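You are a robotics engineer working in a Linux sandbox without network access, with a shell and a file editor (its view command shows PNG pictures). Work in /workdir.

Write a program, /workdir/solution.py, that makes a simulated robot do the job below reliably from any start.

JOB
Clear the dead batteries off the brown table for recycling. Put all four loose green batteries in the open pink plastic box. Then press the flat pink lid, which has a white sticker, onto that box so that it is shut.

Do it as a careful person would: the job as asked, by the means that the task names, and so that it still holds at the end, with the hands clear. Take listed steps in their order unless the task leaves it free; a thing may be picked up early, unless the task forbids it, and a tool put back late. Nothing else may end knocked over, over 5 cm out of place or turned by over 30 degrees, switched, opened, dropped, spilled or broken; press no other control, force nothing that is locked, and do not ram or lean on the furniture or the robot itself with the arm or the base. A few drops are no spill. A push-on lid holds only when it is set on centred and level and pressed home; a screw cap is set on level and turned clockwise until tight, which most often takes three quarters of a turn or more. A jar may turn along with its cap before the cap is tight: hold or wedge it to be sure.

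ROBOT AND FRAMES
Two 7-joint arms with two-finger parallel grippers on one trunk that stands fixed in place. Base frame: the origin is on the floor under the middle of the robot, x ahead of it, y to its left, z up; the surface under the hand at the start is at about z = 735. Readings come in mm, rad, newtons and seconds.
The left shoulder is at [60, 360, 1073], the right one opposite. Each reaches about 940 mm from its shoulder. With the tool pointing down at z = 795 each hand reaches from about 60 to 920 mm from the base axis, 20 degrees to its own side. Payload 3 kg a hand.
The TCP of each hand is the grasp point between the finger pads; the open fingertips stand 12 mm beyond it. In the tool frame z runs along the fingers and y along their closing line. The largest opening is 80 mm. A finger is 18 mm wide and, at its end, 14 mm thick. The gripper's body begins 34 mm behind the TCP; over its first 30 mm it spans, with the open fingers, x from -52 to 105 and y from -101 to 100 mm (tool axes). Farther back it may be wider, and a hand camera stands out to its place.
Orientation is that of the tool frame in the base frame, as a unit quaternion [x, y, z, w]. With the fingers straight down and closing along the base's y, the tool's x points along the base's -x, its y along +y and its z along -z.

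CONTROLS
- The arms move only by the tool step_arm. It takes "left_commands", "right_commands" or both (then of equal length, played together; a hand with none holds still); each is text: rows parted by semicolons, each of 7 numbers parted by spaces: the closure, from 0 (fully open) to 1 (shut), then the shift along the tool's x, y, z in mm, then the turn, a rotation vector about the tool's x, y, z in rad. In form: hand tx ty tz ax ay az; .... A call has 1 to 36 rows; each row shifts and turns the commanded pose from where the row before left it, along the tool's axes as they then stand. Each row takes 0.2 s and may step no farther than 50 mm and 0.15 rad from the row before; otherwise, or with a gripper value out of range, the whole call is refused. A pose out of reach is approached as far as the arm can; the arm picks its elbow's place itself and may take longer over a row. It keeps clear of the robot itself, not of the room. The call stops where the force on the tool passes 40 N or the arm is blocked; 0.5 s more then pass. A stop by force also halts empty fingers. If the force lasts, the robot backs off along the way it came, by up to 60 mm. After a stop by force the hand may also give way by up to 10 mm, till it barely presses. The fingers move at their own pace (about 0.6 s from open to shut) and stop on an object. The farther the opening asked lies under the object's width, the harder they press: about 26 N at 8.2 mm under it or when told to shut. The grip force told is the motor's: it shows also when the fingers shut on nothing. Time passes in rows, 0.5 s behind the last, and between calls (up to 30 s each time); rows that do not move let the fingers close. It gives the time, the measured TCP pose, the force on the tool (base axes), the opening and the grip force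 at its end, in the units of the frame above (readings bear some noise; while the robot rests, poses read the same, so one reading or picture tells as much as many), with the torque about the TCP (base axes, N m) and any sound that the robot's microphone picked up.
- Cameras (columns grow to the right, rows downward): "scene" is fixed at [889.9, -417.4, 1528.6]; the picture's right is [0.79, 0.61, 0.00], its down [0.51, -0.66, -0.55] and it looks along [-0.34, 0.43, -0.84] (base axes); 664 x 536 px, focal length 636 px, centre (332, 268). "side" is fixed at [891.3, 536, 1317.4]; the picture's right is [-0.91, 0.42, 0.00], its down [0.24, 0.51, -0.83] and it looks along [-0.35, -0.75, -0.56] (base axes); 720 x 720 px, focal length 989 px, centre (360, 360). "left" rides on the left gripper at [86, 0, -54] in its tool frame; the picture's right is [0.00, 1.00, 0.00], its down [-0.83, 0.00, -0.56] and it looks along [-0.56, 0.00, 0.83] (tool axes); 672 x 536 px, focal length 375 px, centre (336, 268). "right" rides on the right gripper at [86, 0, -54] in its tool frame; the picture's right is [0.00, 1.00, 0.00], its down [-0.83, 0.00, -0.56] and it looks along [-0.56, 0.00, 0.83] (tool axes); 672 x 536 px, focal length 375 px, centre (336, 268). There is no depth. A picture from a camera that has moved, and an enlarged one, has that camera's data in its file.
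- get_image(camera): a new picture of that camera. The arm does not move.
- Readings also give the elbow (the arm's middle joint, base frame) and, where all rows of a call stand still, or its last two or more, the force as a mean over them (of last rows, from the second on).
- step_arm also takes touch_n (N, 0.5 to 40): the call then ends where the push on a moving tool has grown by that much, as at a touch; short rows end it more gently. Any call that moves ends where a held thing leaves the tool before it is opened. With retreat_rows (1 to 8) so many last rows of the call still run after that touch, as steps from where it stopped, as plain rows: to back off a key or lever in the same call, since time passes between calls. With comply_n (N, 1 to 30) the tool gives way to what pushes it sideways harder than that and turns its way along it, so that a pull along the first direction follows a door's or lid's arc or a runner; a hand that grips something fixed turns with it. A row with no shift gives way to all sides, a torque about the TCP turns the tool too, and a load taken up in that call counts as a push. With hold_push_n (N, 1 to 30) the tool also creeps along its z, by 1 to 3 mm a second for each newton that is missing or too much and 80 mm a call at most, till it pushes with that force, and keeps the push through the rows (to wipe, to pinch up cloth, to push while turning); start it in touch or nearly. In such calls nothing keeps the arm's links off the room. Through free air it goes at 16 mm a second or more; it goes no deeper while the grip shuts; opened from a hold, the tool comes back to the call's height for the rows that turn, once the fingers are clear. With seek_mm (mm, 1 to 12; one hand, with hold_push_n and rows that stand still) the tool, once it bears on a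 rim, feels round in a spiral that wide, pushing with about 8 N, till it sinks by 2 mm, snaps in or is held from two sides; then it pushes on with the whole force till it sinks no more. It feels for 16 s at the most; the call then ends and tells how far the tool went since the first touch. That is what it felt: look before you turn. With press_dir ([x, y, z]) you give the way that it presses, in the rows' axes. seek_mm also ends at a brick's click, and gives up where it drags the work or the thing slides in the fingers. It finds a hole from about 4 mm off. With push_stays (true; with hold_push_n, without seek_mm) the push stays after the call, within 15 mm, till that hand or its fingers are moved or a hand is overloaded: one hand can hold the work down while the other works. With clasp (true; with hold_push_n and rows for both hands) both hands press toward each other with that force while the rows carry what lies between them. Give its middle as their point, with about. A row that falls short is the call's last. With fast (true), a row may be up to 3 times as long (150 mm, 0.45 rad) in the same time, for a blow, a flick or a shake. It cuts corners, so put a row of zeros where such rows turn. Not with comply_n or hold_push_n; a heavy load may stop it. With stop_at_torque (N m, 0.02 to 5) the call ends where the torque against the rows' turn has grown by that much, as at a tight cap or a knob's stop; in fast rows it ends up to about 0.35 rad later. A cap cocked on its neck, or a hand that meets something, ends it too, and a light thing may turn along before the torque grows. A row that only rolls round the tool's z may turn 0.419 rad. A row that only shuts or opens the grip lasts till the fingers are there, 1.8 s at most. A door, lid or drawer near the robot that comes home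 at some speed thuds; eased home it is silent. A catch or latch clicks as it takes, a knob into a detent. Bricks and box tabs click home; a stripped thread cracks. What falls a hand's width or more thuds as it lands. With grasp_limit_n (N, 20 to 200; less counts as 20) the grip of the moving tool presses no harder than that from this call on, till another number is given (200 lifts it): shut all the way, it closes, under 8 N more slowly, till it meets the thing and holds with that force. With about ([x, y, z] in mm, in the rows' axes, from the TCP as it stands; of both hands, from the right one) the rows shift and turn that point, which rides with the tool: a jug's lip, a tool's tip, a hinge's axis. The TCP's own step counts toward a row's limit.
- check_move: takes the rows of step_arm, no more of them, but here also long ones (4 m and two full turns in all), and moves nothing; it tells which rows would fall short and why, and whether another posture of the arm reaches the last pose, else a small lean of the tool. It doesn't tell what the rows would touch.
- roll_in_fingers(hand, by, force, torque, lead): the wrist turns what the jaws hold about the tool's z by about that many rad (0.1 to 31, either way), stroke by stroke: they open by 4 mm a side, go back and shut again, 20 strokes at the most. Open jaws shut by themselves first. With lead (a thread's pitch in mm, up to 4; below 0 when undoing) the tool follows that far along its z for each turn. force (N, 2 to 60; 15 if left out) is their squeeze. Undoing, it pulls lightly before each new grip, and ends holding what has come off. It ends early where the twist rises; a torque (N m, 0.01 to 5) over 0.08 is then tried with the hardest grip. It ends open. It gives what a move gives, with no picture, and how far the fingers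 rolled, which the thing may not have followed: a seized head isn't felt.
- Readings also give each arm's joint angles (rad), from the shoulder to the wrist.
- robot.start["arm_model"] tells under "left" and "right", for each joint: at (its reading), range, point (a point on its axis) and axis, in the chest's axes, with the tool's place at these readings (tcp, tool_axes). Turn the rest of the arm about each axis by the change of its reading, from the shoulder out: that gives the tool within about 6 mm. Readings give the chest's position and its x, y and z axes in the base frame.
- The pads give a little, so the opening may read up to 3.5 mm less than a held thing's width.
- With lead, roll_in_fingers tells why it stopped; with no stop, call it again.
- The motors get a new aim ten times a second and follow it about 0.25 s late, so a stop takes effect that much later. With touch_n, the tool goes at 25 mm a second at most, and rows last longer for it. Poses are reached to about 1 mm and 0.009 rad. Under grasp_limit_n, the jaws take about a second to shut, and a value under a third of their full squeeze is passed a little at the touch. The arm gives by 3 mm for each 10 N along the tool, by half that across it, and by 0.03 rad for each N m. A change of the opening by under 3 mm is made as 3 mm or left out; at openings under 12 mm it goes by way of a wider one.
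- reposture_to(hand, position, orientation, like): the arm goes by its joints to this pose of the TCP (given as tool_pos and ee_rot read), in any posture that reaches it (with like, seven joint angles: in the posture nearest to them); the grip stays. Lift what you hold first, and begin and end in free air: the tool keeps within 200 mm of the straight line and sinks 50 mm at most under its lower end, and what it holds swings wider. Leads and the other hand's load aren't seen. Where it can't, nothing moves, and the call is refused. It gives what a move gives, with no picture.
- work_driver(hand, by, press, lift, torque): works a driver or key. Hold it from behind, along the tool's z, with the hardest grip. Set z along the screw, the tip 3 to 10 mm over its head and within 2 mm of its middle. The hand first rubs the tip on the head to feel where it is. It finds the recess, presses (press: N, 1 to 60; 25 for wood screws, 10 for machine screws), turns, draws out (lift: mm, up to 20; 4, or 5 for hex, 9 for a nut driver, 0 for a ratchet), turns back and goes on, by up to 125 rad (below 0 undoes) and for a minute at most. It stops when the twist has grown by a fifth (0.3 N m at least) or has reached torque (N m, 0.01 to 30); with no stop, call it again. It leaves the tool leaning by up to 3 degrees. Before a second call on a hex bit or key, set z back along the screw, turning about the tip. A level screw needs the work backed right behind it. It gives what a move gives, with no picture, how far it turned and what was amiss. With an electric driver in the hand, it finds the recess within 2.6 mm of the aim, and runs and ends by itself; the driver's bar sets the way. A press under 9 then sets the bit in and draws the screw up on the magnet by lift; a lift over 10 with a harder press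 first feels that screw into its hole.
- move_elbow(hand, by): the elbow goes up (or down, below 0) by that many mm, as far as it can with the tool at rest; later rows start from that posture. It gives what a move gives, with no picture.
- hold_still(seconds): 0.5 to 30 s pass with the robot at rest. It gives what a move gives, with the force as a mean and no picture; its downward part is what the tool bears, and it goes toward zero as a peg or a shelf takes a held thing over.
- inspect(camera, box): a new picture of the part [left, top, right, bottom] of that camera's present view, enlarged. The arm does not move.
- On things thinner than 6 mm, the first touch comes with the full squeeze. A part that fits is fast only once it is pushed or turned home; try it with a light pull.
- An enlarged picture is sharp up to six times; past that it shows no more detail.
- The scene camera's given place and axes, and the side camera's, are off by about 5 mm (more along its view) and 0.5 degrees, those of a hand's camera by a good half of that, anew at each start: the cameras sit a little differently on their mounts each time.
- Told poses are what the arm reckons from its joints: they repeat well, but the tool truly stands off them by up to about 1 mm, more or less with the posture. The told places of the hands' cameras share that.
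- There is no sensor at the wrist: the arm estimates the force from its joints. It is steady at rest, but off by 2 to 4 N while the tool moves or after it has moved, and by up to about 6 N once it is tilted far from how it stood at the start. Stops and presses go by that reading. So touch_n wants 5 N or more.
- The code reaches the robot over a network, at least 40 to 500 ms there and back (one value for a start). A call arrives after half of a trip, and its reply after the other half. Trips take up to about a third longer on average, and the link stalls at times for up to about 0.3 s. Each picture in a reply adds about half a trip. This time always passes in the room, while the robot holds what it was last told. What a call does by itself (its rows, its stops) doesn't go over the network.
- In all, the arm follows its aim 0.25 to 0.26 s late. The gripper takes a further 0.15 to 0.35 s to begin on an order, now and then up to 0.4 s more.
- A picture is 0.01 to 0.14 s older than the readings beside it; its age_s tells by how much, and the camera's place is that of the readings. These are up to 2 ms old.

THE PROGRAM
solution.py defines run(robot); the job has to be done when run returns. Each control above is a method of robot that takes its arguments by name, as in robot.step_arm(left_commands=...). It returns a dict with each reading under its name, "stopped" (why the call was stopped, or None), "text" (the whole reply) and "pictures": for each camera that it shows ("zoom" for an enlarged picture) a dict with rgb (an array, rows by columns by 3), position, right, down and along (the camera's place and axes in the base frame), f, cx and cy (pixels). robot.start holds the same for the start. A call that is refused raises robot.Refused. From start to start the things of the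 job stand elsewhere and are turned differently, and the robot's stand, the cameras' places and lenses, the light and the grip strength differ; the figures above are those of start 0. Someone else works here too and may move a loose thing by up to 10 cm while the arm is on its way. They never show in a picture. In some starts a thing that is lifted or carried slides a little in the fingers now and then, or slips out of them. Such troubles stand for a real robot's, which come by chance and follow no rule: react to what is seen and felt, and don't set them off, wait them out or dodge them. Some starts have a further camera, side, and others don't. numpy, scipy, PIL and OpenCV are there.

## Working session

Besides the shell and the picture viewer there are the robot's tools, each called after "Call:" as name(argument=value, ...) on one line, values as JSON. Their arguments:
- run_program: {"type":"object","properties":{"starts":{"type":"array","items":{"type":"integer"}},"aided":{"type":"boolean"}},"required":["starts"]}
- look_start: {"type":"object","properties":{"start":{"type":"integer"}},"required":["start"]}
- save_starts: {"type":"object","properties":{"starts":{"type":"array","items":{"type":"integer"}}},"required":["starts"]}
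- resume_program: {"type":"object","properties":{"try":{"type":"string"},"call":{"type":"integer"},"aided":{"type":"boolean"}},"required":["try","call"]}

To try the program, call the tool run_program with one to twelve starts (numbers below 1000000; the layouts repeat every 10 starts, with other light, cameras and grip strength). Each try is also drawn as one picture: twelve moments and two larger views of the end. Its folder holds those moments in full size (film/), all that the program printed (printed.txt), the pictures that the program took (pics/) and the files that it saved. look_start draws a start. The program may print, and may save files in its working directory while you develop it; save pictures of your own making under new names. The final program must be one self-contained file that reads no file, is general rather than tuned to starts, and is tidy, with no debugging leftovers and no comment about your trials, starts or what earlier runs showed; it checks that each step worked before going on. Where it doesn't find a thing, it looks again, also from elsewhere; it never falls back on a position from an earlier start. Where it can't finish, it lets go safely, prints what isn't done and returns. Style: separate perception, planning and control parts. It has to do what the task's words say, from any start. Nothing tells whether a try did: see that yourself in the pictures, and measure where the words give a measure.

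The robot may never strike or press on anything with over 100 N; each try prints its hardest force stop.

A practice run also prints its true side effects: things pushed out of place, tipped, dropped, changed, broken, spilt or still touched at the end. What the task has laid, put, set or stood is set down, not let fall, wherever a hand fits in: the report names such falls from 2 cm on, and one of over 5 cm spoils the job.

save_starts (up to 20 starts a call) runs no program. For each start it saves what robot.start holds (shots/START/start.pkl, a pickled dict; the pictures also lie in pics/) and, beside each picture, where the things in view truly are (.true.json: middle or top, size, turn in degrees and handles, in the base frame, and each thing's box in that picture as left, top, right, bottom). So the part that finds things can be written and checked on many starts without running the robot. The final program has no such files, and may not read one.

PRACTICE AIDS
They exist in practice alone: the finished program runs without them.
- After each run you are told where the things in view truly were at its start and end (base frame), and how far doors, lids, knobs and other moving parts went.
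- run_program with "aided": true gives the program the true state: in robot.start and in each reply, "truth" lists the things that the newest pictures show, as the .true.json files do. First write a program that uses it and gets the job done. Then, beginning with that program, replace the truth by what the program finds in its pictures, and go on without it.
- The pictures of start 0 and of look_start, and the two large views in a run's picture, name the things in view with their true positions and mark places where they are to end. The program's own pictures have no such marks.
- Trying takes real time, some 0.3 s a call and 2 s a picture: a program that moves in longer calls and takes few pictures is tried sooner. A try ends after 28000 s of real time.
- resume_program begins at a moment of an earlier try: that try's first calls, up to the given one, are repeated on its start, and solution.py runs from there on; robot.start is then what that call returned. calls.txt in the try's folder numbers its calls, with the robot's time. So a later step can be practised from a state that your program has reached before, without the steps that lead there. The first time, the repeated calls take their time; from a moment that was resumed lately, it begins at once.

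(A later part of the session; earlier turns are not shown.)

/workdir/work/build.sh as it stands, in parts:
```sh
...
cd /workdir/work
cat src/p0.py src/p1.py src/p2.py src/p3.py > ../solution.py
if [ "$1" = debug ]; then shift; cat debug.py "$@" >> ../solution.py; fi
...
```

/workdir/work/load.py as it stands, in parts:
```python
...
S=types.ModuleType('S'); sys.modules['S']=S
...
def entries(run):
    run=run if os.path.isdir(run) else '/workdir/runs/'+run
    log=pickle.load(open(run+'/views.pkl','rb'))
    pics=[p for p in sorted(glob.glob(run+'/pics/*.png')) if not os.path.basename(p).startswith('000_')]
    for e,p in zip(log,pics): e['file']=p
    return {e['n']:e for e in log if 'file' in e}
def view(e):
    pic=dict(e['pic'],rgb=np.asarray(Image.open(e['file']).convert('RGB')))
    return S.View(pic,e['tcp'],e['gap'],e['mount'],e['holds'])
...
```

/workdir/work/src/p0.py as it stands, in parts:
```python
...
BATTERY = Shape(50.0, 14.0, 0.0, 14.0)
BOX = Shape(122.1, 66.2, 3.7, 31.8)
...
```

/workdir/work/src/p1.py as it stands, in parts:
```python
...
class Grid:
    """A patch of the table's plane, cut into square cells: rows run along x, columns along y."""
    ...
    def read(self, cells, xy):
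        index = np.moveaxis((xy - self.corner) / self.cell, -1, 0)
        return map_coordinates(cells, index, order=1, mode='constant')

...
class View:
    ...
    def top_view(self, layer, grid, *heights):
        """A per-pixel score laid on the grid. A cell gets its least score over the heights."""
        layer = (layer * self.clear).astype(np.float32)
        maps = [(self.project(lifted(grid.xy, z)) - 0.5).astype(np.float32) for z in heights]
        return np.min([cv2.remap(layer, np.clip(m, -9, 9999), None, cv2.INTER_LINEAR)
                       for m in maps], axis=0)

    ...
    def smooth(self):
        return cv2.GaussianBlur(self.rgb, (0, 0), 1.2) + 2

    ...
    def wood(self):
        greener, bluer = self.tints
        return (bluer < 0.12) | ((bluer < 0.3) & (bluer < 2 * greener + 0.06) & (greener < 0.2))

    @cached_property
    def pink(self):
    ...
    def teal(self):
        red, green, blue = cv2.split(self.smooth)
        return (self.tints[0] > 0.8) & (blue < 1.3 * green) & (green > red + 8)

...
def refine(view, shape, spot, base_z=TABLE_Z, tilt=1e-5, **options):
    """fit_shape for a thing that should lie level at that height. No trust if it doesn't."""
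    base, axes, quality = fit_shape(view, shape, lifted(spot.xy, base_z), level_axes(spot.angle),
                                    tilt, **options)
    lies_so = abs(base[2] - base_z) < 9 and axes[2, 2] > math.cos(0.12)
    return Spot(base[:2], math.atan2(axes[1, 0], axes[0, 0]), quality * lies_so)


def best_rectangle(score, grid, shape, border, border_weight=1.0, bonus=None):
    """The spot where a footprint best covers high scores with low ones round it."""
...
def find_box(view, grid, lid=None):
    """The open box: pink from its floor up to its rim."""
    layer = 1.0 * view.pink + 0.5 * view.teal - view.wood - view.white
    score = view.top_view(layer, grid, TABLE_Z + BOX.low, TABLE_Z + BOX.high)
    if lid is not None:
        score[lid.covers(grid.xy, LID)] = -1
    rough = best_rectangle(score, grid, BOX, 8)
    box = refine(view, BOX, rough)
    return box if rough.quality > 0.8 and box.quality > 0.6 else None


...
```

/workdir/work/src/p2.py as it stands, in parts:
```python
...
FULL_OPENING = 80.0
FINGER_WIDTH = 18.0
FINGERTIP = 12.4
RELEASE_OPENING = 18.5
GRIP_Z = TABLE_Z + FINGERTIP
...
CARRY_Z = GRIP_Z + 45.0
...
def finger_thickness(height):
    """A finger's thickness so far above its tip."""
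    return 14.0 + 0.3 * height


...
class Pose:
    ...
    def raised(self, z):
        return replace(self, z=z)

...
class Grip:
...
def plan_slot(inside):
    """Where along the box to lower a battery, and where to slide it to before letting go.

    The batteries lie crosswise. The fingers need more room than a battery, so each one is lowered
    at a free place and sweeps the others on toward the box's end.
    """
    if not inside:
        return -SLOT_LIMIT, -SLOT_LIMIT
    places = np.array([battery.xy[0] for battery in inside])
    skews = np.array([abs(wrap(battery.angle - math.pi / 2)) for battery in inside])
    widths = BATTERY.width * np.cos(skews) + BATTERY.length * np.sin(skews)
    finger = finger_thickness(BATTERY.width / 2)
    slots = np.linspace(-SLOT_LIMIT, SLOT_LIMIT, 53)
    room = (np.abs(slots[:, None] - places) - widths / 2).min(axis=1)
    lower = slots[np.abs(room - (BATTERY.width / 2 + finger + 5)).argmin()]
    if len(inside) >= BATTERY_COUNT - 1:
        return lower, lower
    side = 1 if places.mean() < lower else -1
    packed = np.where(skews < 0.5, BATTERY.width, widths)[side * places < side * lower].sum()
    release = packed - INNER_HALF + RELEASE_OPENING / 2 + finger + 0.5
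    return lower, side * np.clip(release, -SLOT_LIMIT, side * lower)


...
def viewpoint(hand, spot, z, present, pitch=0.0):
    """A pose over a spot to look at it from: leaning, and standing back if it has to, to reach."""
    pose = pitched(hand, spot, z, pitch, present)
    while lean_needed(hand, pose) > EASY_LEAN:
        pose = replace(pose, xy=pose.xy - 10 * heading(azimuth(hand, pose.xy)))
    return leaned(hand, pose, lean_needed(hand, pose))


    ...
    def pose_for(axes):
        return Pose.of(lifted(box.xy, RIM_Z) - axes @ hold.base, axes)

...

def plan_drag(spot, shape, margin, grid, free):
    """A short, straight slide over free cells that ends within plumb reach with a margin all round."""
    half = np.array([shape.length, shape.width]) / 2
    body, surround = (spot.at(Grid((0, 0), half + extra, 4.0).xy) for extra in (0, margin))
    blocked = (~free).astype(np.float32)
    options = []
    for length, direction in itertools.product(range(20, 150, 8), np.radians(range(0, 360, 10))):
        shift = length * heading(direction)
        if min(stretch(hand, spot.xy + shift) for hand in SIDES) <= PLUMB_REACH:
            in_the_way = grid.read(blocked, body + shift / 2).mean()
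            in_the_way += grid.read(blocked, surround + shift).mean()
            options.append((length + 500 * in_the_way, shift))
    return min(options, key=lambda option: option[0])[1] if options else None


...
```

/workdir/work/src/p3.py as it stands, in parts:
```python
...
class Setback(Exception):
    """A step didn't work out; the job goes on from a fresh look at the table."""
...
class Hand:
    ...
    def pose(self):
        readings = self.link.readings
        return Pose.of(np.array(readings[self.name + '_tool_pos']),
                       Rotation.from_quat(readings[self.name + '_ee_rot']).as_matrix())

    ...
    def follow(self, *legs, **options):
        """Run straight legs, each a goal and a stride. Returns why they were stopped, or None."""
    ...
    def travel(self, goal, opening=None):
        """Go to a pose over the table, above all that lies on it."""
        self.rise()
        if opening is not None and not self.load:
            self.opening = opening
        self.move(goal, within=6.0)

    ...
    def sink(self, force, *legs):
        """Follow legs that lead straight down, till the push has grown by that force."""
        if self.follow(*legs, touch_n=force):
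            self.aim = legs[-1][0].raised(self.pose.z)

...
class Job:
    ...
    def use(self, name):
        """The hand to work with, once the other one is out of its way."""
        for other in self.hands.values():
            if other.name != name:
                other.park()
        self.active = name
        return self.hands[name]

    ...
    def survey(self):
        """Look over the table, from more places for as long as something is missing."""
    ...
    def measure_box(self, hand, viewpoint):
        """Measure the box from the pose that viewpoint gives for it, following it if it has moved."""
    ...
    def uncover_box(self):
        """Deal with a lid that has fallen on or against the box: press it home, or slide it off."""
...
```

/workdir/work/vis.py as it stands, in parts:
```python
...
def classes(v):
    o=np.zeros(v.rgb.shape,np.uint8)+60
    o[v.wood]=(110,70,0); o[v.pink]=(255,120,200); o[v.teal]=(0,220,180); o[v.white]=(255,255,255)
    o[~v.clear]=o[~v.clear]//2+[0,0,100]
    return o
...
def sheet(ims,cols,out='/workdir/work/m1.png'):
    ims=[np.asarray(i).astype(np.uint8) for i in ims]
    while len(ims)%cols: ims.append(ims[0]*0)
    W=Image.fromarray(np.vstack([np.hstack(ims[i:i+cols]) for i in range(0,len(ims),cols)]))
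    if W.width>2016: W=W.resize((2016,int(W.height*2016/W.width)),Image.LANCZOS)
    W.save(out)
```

```bash
cd /workdir; cat work/src/p3.py
```

```text
# ======================================================================================
# Control
# ======================================================================================

TOUCH_N, DRAG_N = 6.0, 7.0
PRESSES_N = (18.0, 30.0)
MOST_ROWS = 36
MOST_STEPS = 40
WORK_AREA = (np.array([700.0, 0.0]), np.array([300.0, 460.0]))
LOOKOUTS = [(520, 170, 1050), (700, 110, 980), (420, 90, 1000), (580, 380, 1000)]
PARKING = (400, 400, 1000)


class Setback(Exception):
    """A step didn't work out; the job goes on from a fresh look at the table."""


class Link:
    """The robot, with its newest readings and the sounds that it has heard."""

    def __init__(self, robot):
        self.robot, self.readings, self.sounds = robot, robot.start, []

    def step(self, **arguments):
        try:
            self.readings = self.robot.step_arm(**arguments)
        except self.robot.Refused as refusal:
            raise Setback(f'a move was refused ({refusal})') from None
        self.sounds += [line for line in self.readings['text'].splitlines() if 'heard' in line]
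        return self.readings


class Hand:
    """One arm with its gripper and camera.

    aim is the commanded pose, from which moves are reckoned. The robot doesn't tell it, so it is
    kept here and drawn toward the readings.
    """

    def __init__(self, link, name):
        self.link, self.name = link, name
        self.aim, self.opening = self.pose, FULL_OPENING
        self.load, self.held_gap = None, 0.0
        self.mount = None

    @property
    def pose(self):
        readings = self.link.readings
        return Pose.of(np.array(readings[self.name + '_tool_pos']),
                       Rotation.from_quat(readings[self.name + '_ee_rot']).as_matrix())

    @property
    def gap(self):
        return self.link.readings[self.name + '_finger_gap']

    def look(self):
        picture = self.link.robot.get_image(camera=self.name)['pictures'][self.name]
        view = View(picture, self.pose.position, self.gap,
                    np.zeros(6) if self.mount is None else self.mount, self.load is BATTERY)
        if self.mount is None and not self.load:
            self.mount = calibrate_mount(view)
            view.mount = view.mount if self.mount is None else self.mount
        return view

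    # ---- through free air ------------------------------------------------------------

    def follow(self, *legs, **options):
        """Run straight legs, each a goal and a stride. Returns why they were stopped, or None."""
        closure, rows, aim = 1 - self.opening / FULL_OPENING, [], self.aim
        for goal, stride in legs:
            rows += [' '.join(f'{value:.5f}' for value in (closure, *step))
                     for step in straight_steps(aim, goal, stride)]
            aim = goal
        stopped = None
        while rows and not stopped:
            commands = {self.name + '_commands': ';'.join(rows[:MOST_ROWS])}
            stopped = self.link.step(**commands, **options)['stopped']
            rows = rows[MOST_ROWS:]
        self.aim = self.pose if stopped else aim
        if self.load and self.gap < self.held_gap - 5:
            self.load = None
            raise Setback(f'something slipped out of the {self.name} hand')
        return stopped

    def move(self, goal, within=2.5, stride=35.0):
        """Go straight to the pose, and correct till the tool is that close to it."""
        for _ in range(3):
            stopped = self.follow((goal, stride), (goal, stride))
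            miss = self.pose.distance(goal)
            self.aim = self.aim.toward(self.pose, 1.0 if miss > 2.5 else 0.3)
            if stopped or miss <= within:
                break
        if stopped or miss > max(within, 4.0):
            raise Setback(f'the {self.name} hand did not get to its aim ({stopped or "out of reach"})')

    def rise(self, z=CARRY_Z):
        if self.pose.z < z - 3:
            self.move(self.aim.raised(z), within=6.0, stride=20.0)

    def travel(self, goal, opening=None):
        """Go to a pose over the table, above all that lies on it."""
        self.rise()
        if opening is not None and not self.load:
            self.opening = opening
        self.move(goal, within=6.0)

    def own_side(self, x, y, z):
        return Pose(np.array([x, y * SIDES[self.name]], float), z)

    def park(self):
        if self.pose.distance(self.own_side(*PARKING)) > 20:
            self.travel(self.own_side(*PARKING))

    def set_opening(self, opening):
        self.opening = opening
        if self.follow((self.aim, 1.0)):
            self.follow((self.aim, 1.0))

    # ---- in touch --------------------------------------------------------------------

    def sink(self, force, *legs):
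        """Follow legs that lead straight down, till the push has grown by that force."""
        if self.follow(*legs, touch_n=force):
            self.aim = legs[-1][0].raised(self.pose.z)

    def touch_down(self, goal, slack):
        """Sink till the tool touches something, which is due at that pose or up to slack above it.

        Returns how far above the pose it stopped.
        """
        slow, deepest = goal.raised(goal.z + slack + 3), goal.raised(goal.z - 7)
        for _ in range(3):
            before = self.pose.z
            self.sink(TOUCH_N, *[(slow, 5.0)] * int(before > slow.z), (deepest, 1.5))
            if self.pose.z <= goal.z + slack or self.pose.z > before - 1.5:
                break
        return self.pose.z - goal.z

    def touch_table(self, pose, slack, z=TABLE_Z):
        """touch_down with the fingertips on the table, or on a floor at that height."""
        return self.touch_down(pose.raised(z + pose.tip_depth(self.gap)), slack)

    def ease_off(self, height):
        self.follow((self.aim.raised(self.aim.z + height), 2.0))

    def press(self):
        """Press down on what the tool touches, harder if need be. Returns whether it snapped."""
        for force in PRESSES_N:
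            self.sink(force, (self.aim.raised(self.aim.z - 0.7 * force), 1.2))
            self.follow((self.aim, 1.0))
            if any('snap' in sound or 'click' in sound for sound in self.link.sounds):
                return True
        return False

    def take(self, grip, pose, shape, slack):
        """Lower the fingers to the table on both sides of a thing, grip it and lift it."""
        self.opening = grip.opening
        self.move(pose.raised(GRIP_Z + 40))
        if self.touch_table(pose, slack) > slack:
            raise Setback('a finger came down on something')
        self.ease_off(0.8)
        self.set_opening(0.0)
        if not grip.width - 6.5 < self.gap < grip.width + 3:
            self.set_opening(grip.opening)
            raise Setback('the fingers missed')
        self.load, self.held_gap = shape, self.gap
        self.rise()

    def let_go(self, opening):
        self.load = None
        self.set_opening(opening)
        self.rise(LOOK_Z)

    def drag(self, shift):
        """Slide what the fingertips touch, bearing on it lightly."""
        self.follow((replace(self.aim, xy=self.aim.xy + shift), 5.0), hold_push_n=DRAG_N)
        self.aim = self.aim.raised(self.pose.z)
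        self.rise()

    # ---- poses that this arm reaches -------------------------------------------------

    def reaching(self, pose, lean, limit):
        if lean > limit:
            raise Setback(f'a place is out of reach of the {self.name} hand')
        return leaned(self.name, pose, lean)

    def over(self, spot, z):
        """The pose over a spot, with the fingers closing across it, from which they reach down."""
        pose = Pose(spot.xy, z, facing(self.name, spot.xy, spot.angle, self.aim.yaw))
        return self.reaching(pose, lean_at_table(self.name, spot.xy), MOST_LEAN)

    def over_slot(self, box, along, z):
        """The pose over the box that holds a battery crosswise; it leans alike all along the box."""
        yaw = facing(self.name, box.xy, box.turned().angle, self.aim.yaw)
        return self.reaching(Pose(box.at((along, 0)), z, yaw), lean_in_box(self.name, box),
                             MOST_LEAN_IN_BOX)


class Job:
    """What is known of the table, and the steps of the job."""

    def __init__(self, robot):
        self.link = Link(robot)
        self.hands = {name: Hand(self.link, name) for name in SIDES}
        self.active = None
        self.table = Grid(*WORK_AREA, 2.5)
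        self.bare = np.zeros(self.table.xy.shape[:2], bool)
        self.box = self.lid = None
        self.loose, self.inside = [], []
        self.wanted = BATTERY_COUNT
        self.up_to_date = self.lid_handled = self.shut = False

    def use(self, name):
        """The hand to work with, once the other one is out of its way."""
        for other in self.hands.values():
            if other.name != name:
                other.park()
        self.active = name
        return self.hands[name]

    # ---- looking ---------------------------------------------------------------------

    def take_stock(self):
        """With empty hands, find out afresh how things stand."""
        for hand in self.hands.values():
            if hand.load:
                self.set_down(hand, [hand.name], hand.pose.xy)
        box, inside = self.box, self.inside
        try:
            self.survey()
        finally:
            if self.lid is None or self.box is None:
                missing = 'lid' if self.lid is None else 'box'
                self.box, self.inside = box, inside
            else:
                missing = None
        if missing == 'lid' and self.lid_handled:
            return self.uncover_box()
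        if missing:
            raise Setback(f'the {missing} is not to be seen')
        self.wanted = BATTERY_COUNT if self.loose else len(self.inside)
        self.up_to_date = True

    def survey(self):
        """Look over the table, from more places for as long as something is missing."""
        self.box, self.lid, self.loose, self.inside = None, None, [], []
        self.bare[:] = False
        counted = False
        for lookout in LOOKOUTS:
            for hand in sorted(self.hands.values(), key=lambda hand: hand.name != self.active):
                if lookout is not LOOKOUTS[0]:
                    self.use(hand.name)
                hand.travel(hand.own_side(*lookout), FULL_OPENING)
                self.take_in(hand.look())
            if self.box and self.lid:
                if len(self.loose) != BATTERY_COUNT and not counted:
                    self.count_inside(self.use(nearer_hand(self.box.xy)))
                    counted = True
                if len(self.loose) + len(self.inside) >= BATTERY_COUNT:
                    return

    def take_in(self, view):
        """Add what a picture from high above shows to what is known."""
        def better(old, new):
            return new if new and (not old or new.quality > old.quality + 0.05) else old

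        self.lid = better(self.lid, find_lid(view, self.table))
        self.box = self.box or find_box(view, self.table, self.lid)
        self.bare |= view.top_view(view.wood, self.table, TABLE_Z) > 0.5
        earlier, self.loose = self.loose, []
        for battery in loose_batteries(view, Grid(*WORK_AREA, 1.5), self.box):
            twin = min(earlier, key=battery.distance, default=None)
            if twin and twin.distance(battery) < 20:
                earlier.remove(twin)
                battery = better(twin, battery)
            self.loose.append(battery)
        self.loose += [old for old in earlier if not (self.box and self.box.covers(old.xy, BOX))]

    def measure_box(self, hand, viewpoint):
        """Measure the box from the pose that viewpoint gives for it, following it if it has moved."""
        for _ in range(3):
            hand.travel(viewpoint(self.box))
            view = hand.look()
            box = find_box(view, Grid(self.box.xy, 190, 2.0), self.lid)
            if box is None:
                raise Setback('the box is not where it was')
            before = self.box
            self.box = replace(box, angle=before.angle + wrap(box.angle - before.angle))
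            if box.close_to(before, 12, 0.15):
                break
        return view

    def count_inside(self, hand):
        view = self.measure_box(hand, lambda box: viewpoint(hand.name, box.turned(), OVERLOOK_Z,
                                                            hand.aim.yaw))
        self.inside = batteries_in_box(view, self.box)

    # ---- moving things about the table -----------------------------------------------

    def set_down(self, hand, hands, near):
        """Lay the load on a bare place that those hands reach. Returns where the fingers were."""
        radius = 80.0 if hand.load is LID else 45.0
        pitch = hand.aim.lean @ heading(hand.aim.yaw) if hand.load is LID else 0.0
        for _ in range(3):
            xy = free_place(self.table, self.bare, radius, hands, near)
            spot = Spot(hand.aim.xy if xy is None else xy, 0.0)
            pose = pitched(hand.name, spot, CARRY_Z, pitch)
            hand.travel(pose)
            self.bare &= np.linalg.norm(self.table.xy - spot.xy, axis=-1) > radius - 15
            if hand.touch_table(pose, slack=8.0) <= 8.0:
                break
        hand.ease_off(1.0)
        hand.let_go(min(hand.gap + 10, FULL_OPENING))
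        return spot

    def drag(self, spot, shape, start=None):
        """Slide the box or the lid to where the hands reach it well and have room round it."""
        free = self.bare | spot.covers(self.table.xy, shape, 10)
        if shape is LID:
            free &= ~self.box.covers(self.table.xy, BOX, 3)
        shift = plan_drag(spot, shape, 30.0 if shape is LID else 5.0, self.table, free)
        if shift is None:
            raise Setback('something lies far out of reach')
        start = leading_point(spot, shape, shift) if start is None else start
        hand = self.use(nearer_hand(start))
        self.up_to_date = False
        hand.travel(hand.over(Spot(start, spot.turned().angle), CARRY_Z), opening=0.0)
        hand.touch_table(hand.aim, slack=8.0)
        hand.drag(shift)

    # ---- batteries -------------------------------------------------------------------

    def work_on_batteries(self):
        """Bring one battery into the box, or nearer to that."""
        if lean_in_box(nearer_hand(self.box.xy), self.box) > EASY_LEAN:
            return self.drag(self.box, BOX)
        choice = choose_battery(self.loose, self.box, self.active)
        if choice is None:
            self.loose = []
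            return
        battery, name, direct = choice
        self.loose.remove(battery)
        hand = self.use(name)
        grip = self.pick_battery(hand, battery)
        if grip is None:
            return
        across = grip.width == BATTERY.width
        if direct and across and not grip.slide:
            return self.put_in_box(hand)
        spot = self.set_down(hand, SIDES, (grip.spot.xy + self.box.xy) / 2)
        self.loose.append(spot if across else spot.turned())

    def pick_battery(self, hand, battery):
        """Look closely and take the battery. Returns the grip, or None if it is no longer there."""
        for _ in range(3):
            hand.travel(hand.over(battery, LOOK_Z), opening=32.0)
            view = hand.look()
            seen = loose_batteries(view, Grid(battery.xy, 90, 1.0), self.box)
            before, battery = battery, min(seen, key=battery.distance, default=None)
            if battery is None or battery.distance(before) > 35:
                return None
            if battery.close_to(before, 12, 0.35):
                break
        grip = grip_battery(battery, Clutter(view, battery, BATTERY))
        hand.take(grip, hand.over(grip.spot, LOOK_Z), BATTERY, slack=6.0)
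        return grip

    def put_in_box(self, hand):
        """Set the battery on the box's floor or, where that is taken, on the others."""
        lower, release = plan_slot(self.inside)
        for _ in range(2):
            self.measure_box(hand, lambda box: hand.over_slot(box, lower, CARRY_Z))
            slot = hand.over_slot(self.box, lower, CARRY_Z)
            hand.move(slot)
            height = hand.touch_table(slot, slack=8.0, z=TABLE_Z + BOX_FLOOR)
            if height < BATTERY.high + 5:
                break
        else:
            raise Setback('the battery does not go down into the box')
        hand.ease_off(2.0)
        if height <= 8.0 and abs(release - lower) > 2:
            hand.follow((hand.over_slot(self.box, release, hand.aim.z), 4.0), touch_n=2 * TOUCH_N)
        hand.let_go(RELEASE_OPENING)
        before = len(self.inside)
        self.count_inside(hand)
        if len(self.inside) <= before:
            raise Setback('the battery does not show in the box')

    # ---- lid -------------------------------------------------------------------------

    def work_on_lid(self):
        """Shut the box, or bring the lid or the box to where that can be done."""
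        choice = choose_closer(self.box, self.lid)
        if choice is None:
            return self.drag(self.box, BOX)
        name, pitch, direct = choice
        if not direct:
            return self.pass_lid()
        hand = self.use(name)
        self.measure_box(hand, lambda box: viewpoint(name, box, CARRY_Z, hand.aim.yaw, pitch))
        grip = self.measure_lid(hand, pitch)
        choice = choose_closer(self.box, self.lid)
        if grip.room < 1:
            self.drag(self.lid, LID)
        elif choice and choice[0] == name and choice[2]:
            self.seat_lid(hand, self.pick_lid(hand, grip, choice[1]))

    def pass_lid(self):
        """Lay the lid where both hands reach it."""
        hand = self.use(nearer_hand(self.lid.xy))
        grip = self.measure_lid(hand, lid_pitch(hand.name, self.lid) or 0.0)
        pitch = lid_pitch(hand.name, self.lid)
        if pitch is None or grip.room < 1:
            return self.drag(self.lid, LID)
        self.pick_lid(hand, grip, pitch)
        self.lid = self.set_down(hand, SIDES, (self.lid.xy + self.box.xy) / 2)

    def measure_lid(self, hand, pitch):
        """Measure the lid from close above, following it if it has moved. Returns a grip for it."""
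        for _ in range(3):
            hand.travel(viewpoint(hand.name, self.lid, LOOK_Z, hand.aim.yaw, pitch), FULL_OPENING)
            view = hand.look()
            lid = find_lid(view, Grid(self.lid.xy, 190, 2.0))
            if lid is None:
                raise Setback('the lid is not where it was')
            before, self.lid = self.lid, lid
            if lid.close_to(before, 12, 0.15):
                break
        return grip_lid(lid, tab_side(view, lid), Clutter(view, lid, LID))

    def pick_lid(self, hand, grip, pitch):
        """Take the lid and see how it sits in the hand."""
        pose = pitched(hand.name, grip.spot, GRIP_Z + 1, pitch, hand.aim.yaw)
        self.lid_handled = True
        hand.take(grip, pose, LID, slack=2.5)
        guess = Hold((lifted(self.lid.xy, TABLE_Z) - pose.position) @ pose.axes,
                     pose.axes.T @ level_axes(pose.yaw))
        return find_hold(hand.look(), guess) or guess

    def seat(self, hand, hold, offset=0.0):
        box = replace(self.box, xy=self.box.at((offset, 0)))
        pose = seating_pose(hand.name, box, hold, hand.aim.yaw)
        if pose is None:
            raise Setback(f'the box is out of reach of the {hand.name} hand')
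        return pose

    def seat_lid(self, hand, hold):
        """Set the lid on the rim and press it home, trying a little to each side if it won't go."""
        for offset in (0.0, 1.5, -1.5):
            hand.travel(self.seat(hand, hold).raised(CARRY_Z + 3))
            view = hand.look()
            hold = find_hold(view, hold) or hold
            box = box_under_lid(view, self.box, hold)
            if box.quality < 0.3 or not box.close_to(self.box, 4, 0.05):
                raise Setback('the box is not where it was')
            if offset:
                self.box = box
            seat = self.seat(hand, hold, offset)
            hand.move(seat.raised(seat.z + 7), within=1.2)
            self.link.sounds.clear()
            if abs(hand.touch_down(seat, slack=4.0)) <= 4.0 and hand.press():
                hand.let_go(FULL_OPENING)
                return self.check_shut(hand)
        raise Setback('the lid does not snap on')

    def check_shut(self, hand):
        hand.travel(viewpoint(hand.name, self.box, OVERLOOK_Z, hand.aim.yaw))
        view = hand.look()
        if batteries_in_box(view, self.box) and not lid_on_box(view, self.box):
            raise Setback('the lid has not stayed on the box')
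        self.shut = True

    def uncover_box(self):
        """Deal with a lid that has fallen on or against the box: press it home, or slide it off."""
        hand = self.use(nearer_hand(self.box.xy))
        hand.travel(viewpoint(hand.name, self.box.turned(), OVERLOOK_Z + 70, hand.aim.yaw))
        overhang = find_overhang(hand.look(), self.box)
        if overhang is not None:
            return self.drag(Spot(overhang, self.box.angle), LID, overhang)
        hand.travel(hand.over(self.box, CARRY_Z + 5), opening=0.0)
        self.link.sounds.clear()
        if abs(hand.touch_table(hand.aim, slack=5.0, z=RIM_Z + LID.high)) > 5.0:
            raise Setback('the lid is not to be seen')
        if hand.press():
            return self.check_shut(hand)
        self.drag(self.box, LID)

    # ---- the whole job ---------------------------------------------------------------

    def next_step(self):
        if not self.up_to_date:
            self.take_stock()
        elif self.loose:
            self.work_on_batteries()
        elif len(self.inside) < self.wanted:
            raise Setback('a battery is not where it was')
        else:
            self.work_on_lid()

    def clear_hands(self):
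        """Lay down what is still held, and leave the table."""
        for hand in sorted(self.hands.values(), key=lambda hand: hand.name != self.active):
            with contextlib.suppress(Setback):
                if hand.load:
                    self.set_down(hand, [hand.name], hand.pose.xy)
            with contextlib.suppress(Setback):
                hand.park()

    def report(self):
        undone = []
        if len(self.inside) < BATTERY_COUNT:
            undone.append(f'only {len(self.inside)} of {BATTERY_COUNT} batteries were seen in the box')
        if not self.shut:
            undone.append('the box is not shut')
        print('Not done: ' + ', and '.join(undone) + '.' if undone else 'Done.')

    def run(self):
        for _ in range(MOST_STEPS):
            try:
                self.next_step()
            except Setback as setback:
                print(f'Looking again, because {setback}.')
                self.up_to_date = False
            if self.shut:
                break
        self.clear_hands()
        self.report()


def run(robot):
    Job(robot).run()
```

```bash
cd /workdir/work; cat load.py vis.py; cat t6.py | head -40; ls ../runs/012_start28 ../runs/012_start28/pics | head -60
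```

```text
"""exec the source parts and load logged views of a run."""
import pickle, glob, os, sys, numpy as np
from PIL import Image
sys.path.insert(0,'/workdir/work')
import types
S=types.ModuleType('S'); sys.modules['S']=S
exec(''.join(open(f'/workdir/work/src/p{i}.py').read() for i in range(4)), S.__dict__)
np.set_printoptions(suppress=True, linewidth=200, precision=1)
def entries(run):
    run=run if os.path.isdir(run) else '/workdir/runs/'+run
    log=pickle.load(open(run+'/views.pkl','rb'))
    pics=[p for p in sorted(glob.glob(run+'/pics/*.png')) if not os.path.basename(p).startswith('000_')]
    for e,p in zip(log,pics): e['file']=p
    return {e['n']:e for e in log if 'file' in e}
def view(e):
    pic=dict(e['pic'],rgb=np.asarray(Image.open(e['file']).convert('RGB')))
    return S.View(pic,e['tcp'],e['gap'],e['mount'],e['holds'])
def truth(e,name):
    return [t for t in e['truth'] or [] if t['name']==name and t['centre'][0]<905]
import numpy as np, cv2
from PIL import Image
def classes(v):
    o=np.zeros(v.rgb.shape,np.uint8)+60
    o[v.wood]=(110,70,0); o[v.pink]=(255,120,200); o[v.teal]=(0,220,180); o[v.white]=(255,255,255)
    o[~v.clear]=o[~v.clear]//2+[0,0,100]
    return o
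def draw(img,edges,col=(0,255,0),k=1):
    img=np.ascontiguousarray(img.astype(np.uint8))
    if k!=1: img=cv2.resize(img,None,fx=k,fy=k,interpolation=cv2.INTER_CUBIC)
    for a,b in edges:
        cv2.line(img,tuple(((a*k-.5)*16).astype(int)),tuple(((b*k-.5)*16).astype(int)),col,1,cv2.LINE_AA,4)
    return img
def sheet(ims,cols,out='/workdir/work/m1.png'):
    ims=[np.asarray(i).astype(np.uint8) for i in ims]
    while len(ims)%cols: ims.append(ims[0]*0)
    W=Image.fromarray(np.vstack([np.hstack(ims[i:i+cols]) for i in range(0,len(ims),cols)]))
    if W.width>2016: W=W.resize((2016,int(W.height*2016/W.width)),Image.LANCZOS)
    W.save(out)
from load import *
import math
for run in sorted(glob.glob('/workdir/runs/01[01]_*')):
    rows=[]
    for n,e in entries(run).items():
        t=truth(e,'plastic box')
        if not t or e['lid']: continue
        c=np.array(t[0]['centre'][:2],float)
        if np.linalg.norm(e['tcp'][:2]-c)>12 or e['tcp'][2]>900: continue
        if len(rows)>7: break
        v=view(e); box=S.Spot(c+1,np.radians(t[0]['yaw']))
        r=[n,e['hand'][0],round(e['tcp'][2])]
        for play in ((0,0),(3,0),(3,0.01)):
            b,A,q=S.fit_shape(v,S.BOX,S.lifted(box.xy,735),S.level_axes(box.angle),play=play)
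            r.append('%s q%.2f'%((b-S.lifted(c,735))@v.tool_axes,q))
        rows.append(r)
    print(run[-11:],e['mount'][:3]); 
    for r in rows[::2]: print('   ',*r)
../runs/012_start28:
calls.txt
film
film.png
pics
printed.txt
solution.py
views.pkl

../runs/012_start28/pics:
000_left.json
000_left.png
000_right.json
000_right.png
000_scene.json
000_scene.png
000_side.json
000_side.png
002_left.json
002_left.png
004_right.json
004_right.png
015_left.json
015_left.png
017_right.json
017_right.png
021_left.json
021_left.png
030_left.json
030_left.png
038_left.json
038_left.png
041_left.json
041_left.png
050_left.json
050_left.png
060_left.json
060_left.png
062_left.json
062_left.png
072_left.json
072_left.png
082_left.json
082_left.png
084_left.json
084_left.png
093_left.json
093_left.png
101_left.json
101_left.png
104_left.json
104_left.png
106_left.json
106_left.png
108_right.json
108_right.png
112_left.json
112_left.png
114_left.json
114_left.png
```

```bash
cd /workdir/work; cat > t7.py <<'E'
from load import *
from vis import *
E=entries('012_start28')
ims=[]
for n in (12,83,92,110):
    v=view(E[n]); ims+= [v.rgb, classes(v)]
    if n==83:
        g=S.Grid((794.8,95.9),190,2.0)
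        layer = 1.0 * v.pink + 0.5 * v.teal - v.wood - v.white
        score = v.top_view(layer, g, 735 + S.BOX.low, 735 + S.BOX.high)
        r=S.best_rectangle(score,g,S.BOX,8); print(r); print(S.refine(v,S.BOX,r))
sheet(ims,4)
E
python t7.py
```

```text
Spot(xy=array([794.8,  97.9]), angle=np.float64(1.1344640137963142), quality=0.7435545921325684)
Spot(xy=array([794.6,  96.9]), angle=1.1151923785938898, quality=np.float64(0.9))
```

View /workdir/work/m1.png

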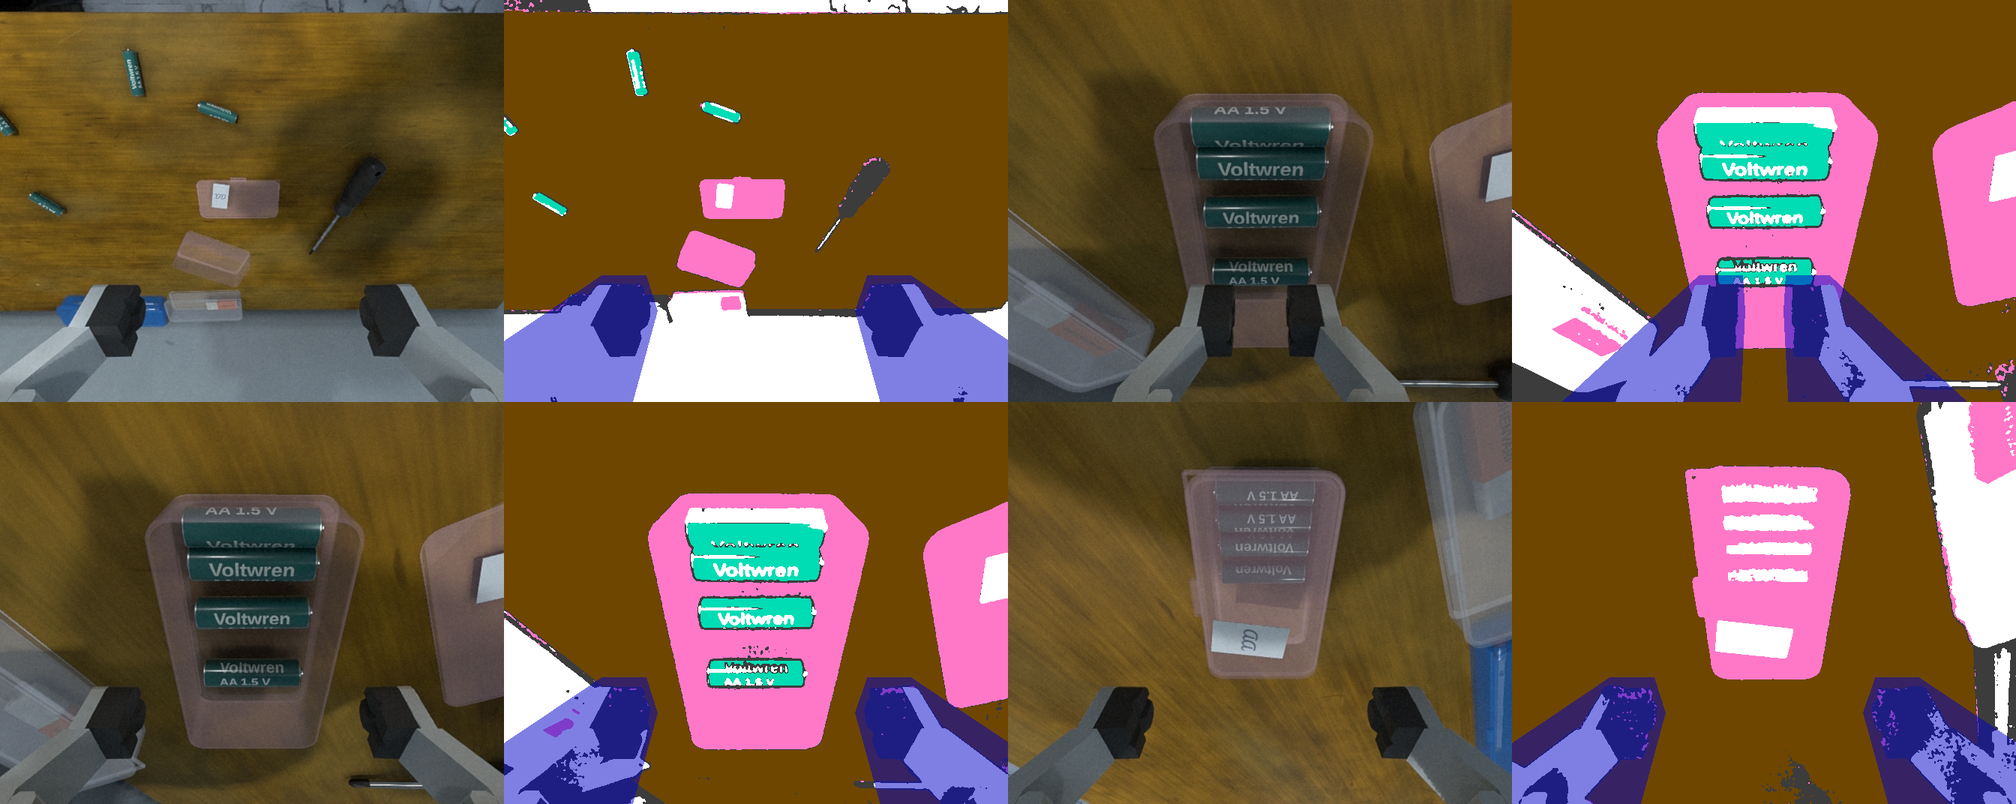

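```bash
cd /workdir/work; python - <<'E'
import re
def sub(f,a,b):
    s=open(f).read(); assert s.count(a)==1,(f,a,s.count(a)); open(f,'w').write(s.replace(a,b))
sub('src/p1.py','''        greener, bluer = self.tints
        bright = self.smooth[..., 1] > np.percentile(self.smooth[..., 1][self.wood], 60)
        return bright & (greener > 0.22) & (bluer > 0.5) & ~self.teal
''','''        """White things, but not the lettering on batteries."""
        greener, bluer = self.tints
        bright = self.smooth[..., 1] > np.percentile(self.smooth[..., 1][self.wood], 60)
        on_battery = cv2.morphologyEx(self.teal.astype(np.uint8), cv2.MORPH_CLOSE, np.ones((25, 25)))
        return bright & (greener > 0.22) & (bluer > 0.5) & (on_battery == 0)
''')
sub('src/p1.py','rough.quality > 0.8 and box.quality > 0.6','rough.quality > 0.7 and box.quality > 0.6')
sub('src/p2.py','''    finger = finger_thickness(BATTERY.width / 2)
''','')
sub('src/p2.py','(BATTERY.width / 2 + finger + 5)','(BATTERY.width / 2 + FINGER_AT_BATTERY + 2)')
sub('src/p2.py','RELEASE_OPENING / 2 + finger + 0.5','RELEASE_OPENING / 2 + FINGER_AT_BATTERY')
sub('src/p2.py','FINGER_WIDTH = 18.0\n','FINGER_WIDTH = 18.0\nFINGER_AT_BATTERY = 19.0\n')
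sub('src/p2.py','None\n\n\n\n\ndef plan_drag','None\n\n\ndef plan_drag')
sub('src/p3.py','''            self.sink(force, (self.aim.raised(self.aim.z - 0.7 * force), 1.2))
            self.follow((self.aim, 1.0))
''','''            self.sink(force, (self.aim.raised(self.aim.z - force), 1.2))
            self.follow((self.aim.raised(self.pose.z), 3.0))
''')
sub('src/p3.py','''        box, inside = self.box, self.inside
        try:
            self.survey()
        finally:
            if self.lid is None or self.box is None:
                missing = 'lid' if self.lid is None else 'box'
                self.box, self.inside = box, inside
            else:
                missing = None
        if missing == 'lid' and self.lid_handled:
            return self.uncover_box()
        if missing:
            raise Setback(f'the {missing} is not to be seen')
''','''        self.survey()
        if self.lid is None and self.box_to_shut:
            self.box = self.box or self.box_to_shut
            return self.uncover_box()
        if self.lid is None or self.box is None:
            raise Setback(f'the {"box" if self.lid else "lid"} is not to be seen')
''')
sub('src/p3.py','''        self.box = self.lid = None
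''','''        self.box = self.lid = self.box_to_shut = None
''')
sub('src/p3.py','self.up_to_date = self.lid_handled = self.shut = False','self.up_to_date = self.shut = False')
sub('src/p3.py','        self.lid_handled = True\n','        self.box_to_shut = self.box\n')
sub('src/p3.py','''    def measure_box(self, hand, viewpoint):
        """Measure the box from the pose that viewpoint gives for it, following it if it has moved."""
        for _ in range(3):
            hand.travel(viewpoint(self.box))
''','''    def measure_box(self, hand, pose_for):
        """Measure the box from the pose that pose_for gives for it, following it if it has moved."""
        for _ in range(3):
            hand.travel(pose_for(self.box))
''')
sub('src/p3.py','''        hand = self.use(name)
        self.measure_box(hand, lambda box: viewpoint(name, box, CARRY_Z, hand.aim.yaw, pitch))
''','''        hand = self.use(name)
        hand.opening = FULL_OPENING
        self.measure_box(hand, lambda box: viewpoint(name, box, CARRY_Z, hand.aim.yaw, pitch))
''')
E
python t7.py; ./build.sh debug
```

```text
Spot(xy=array([794.8,  97.9]), angle=np.float64(1.1344640137963142), quality=0.8582100868225098)
Spot(xy=array([794.6,  96.9]), angle=1.1151923785938898, quality=np.float64(0.9))
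1398 solution.py
```

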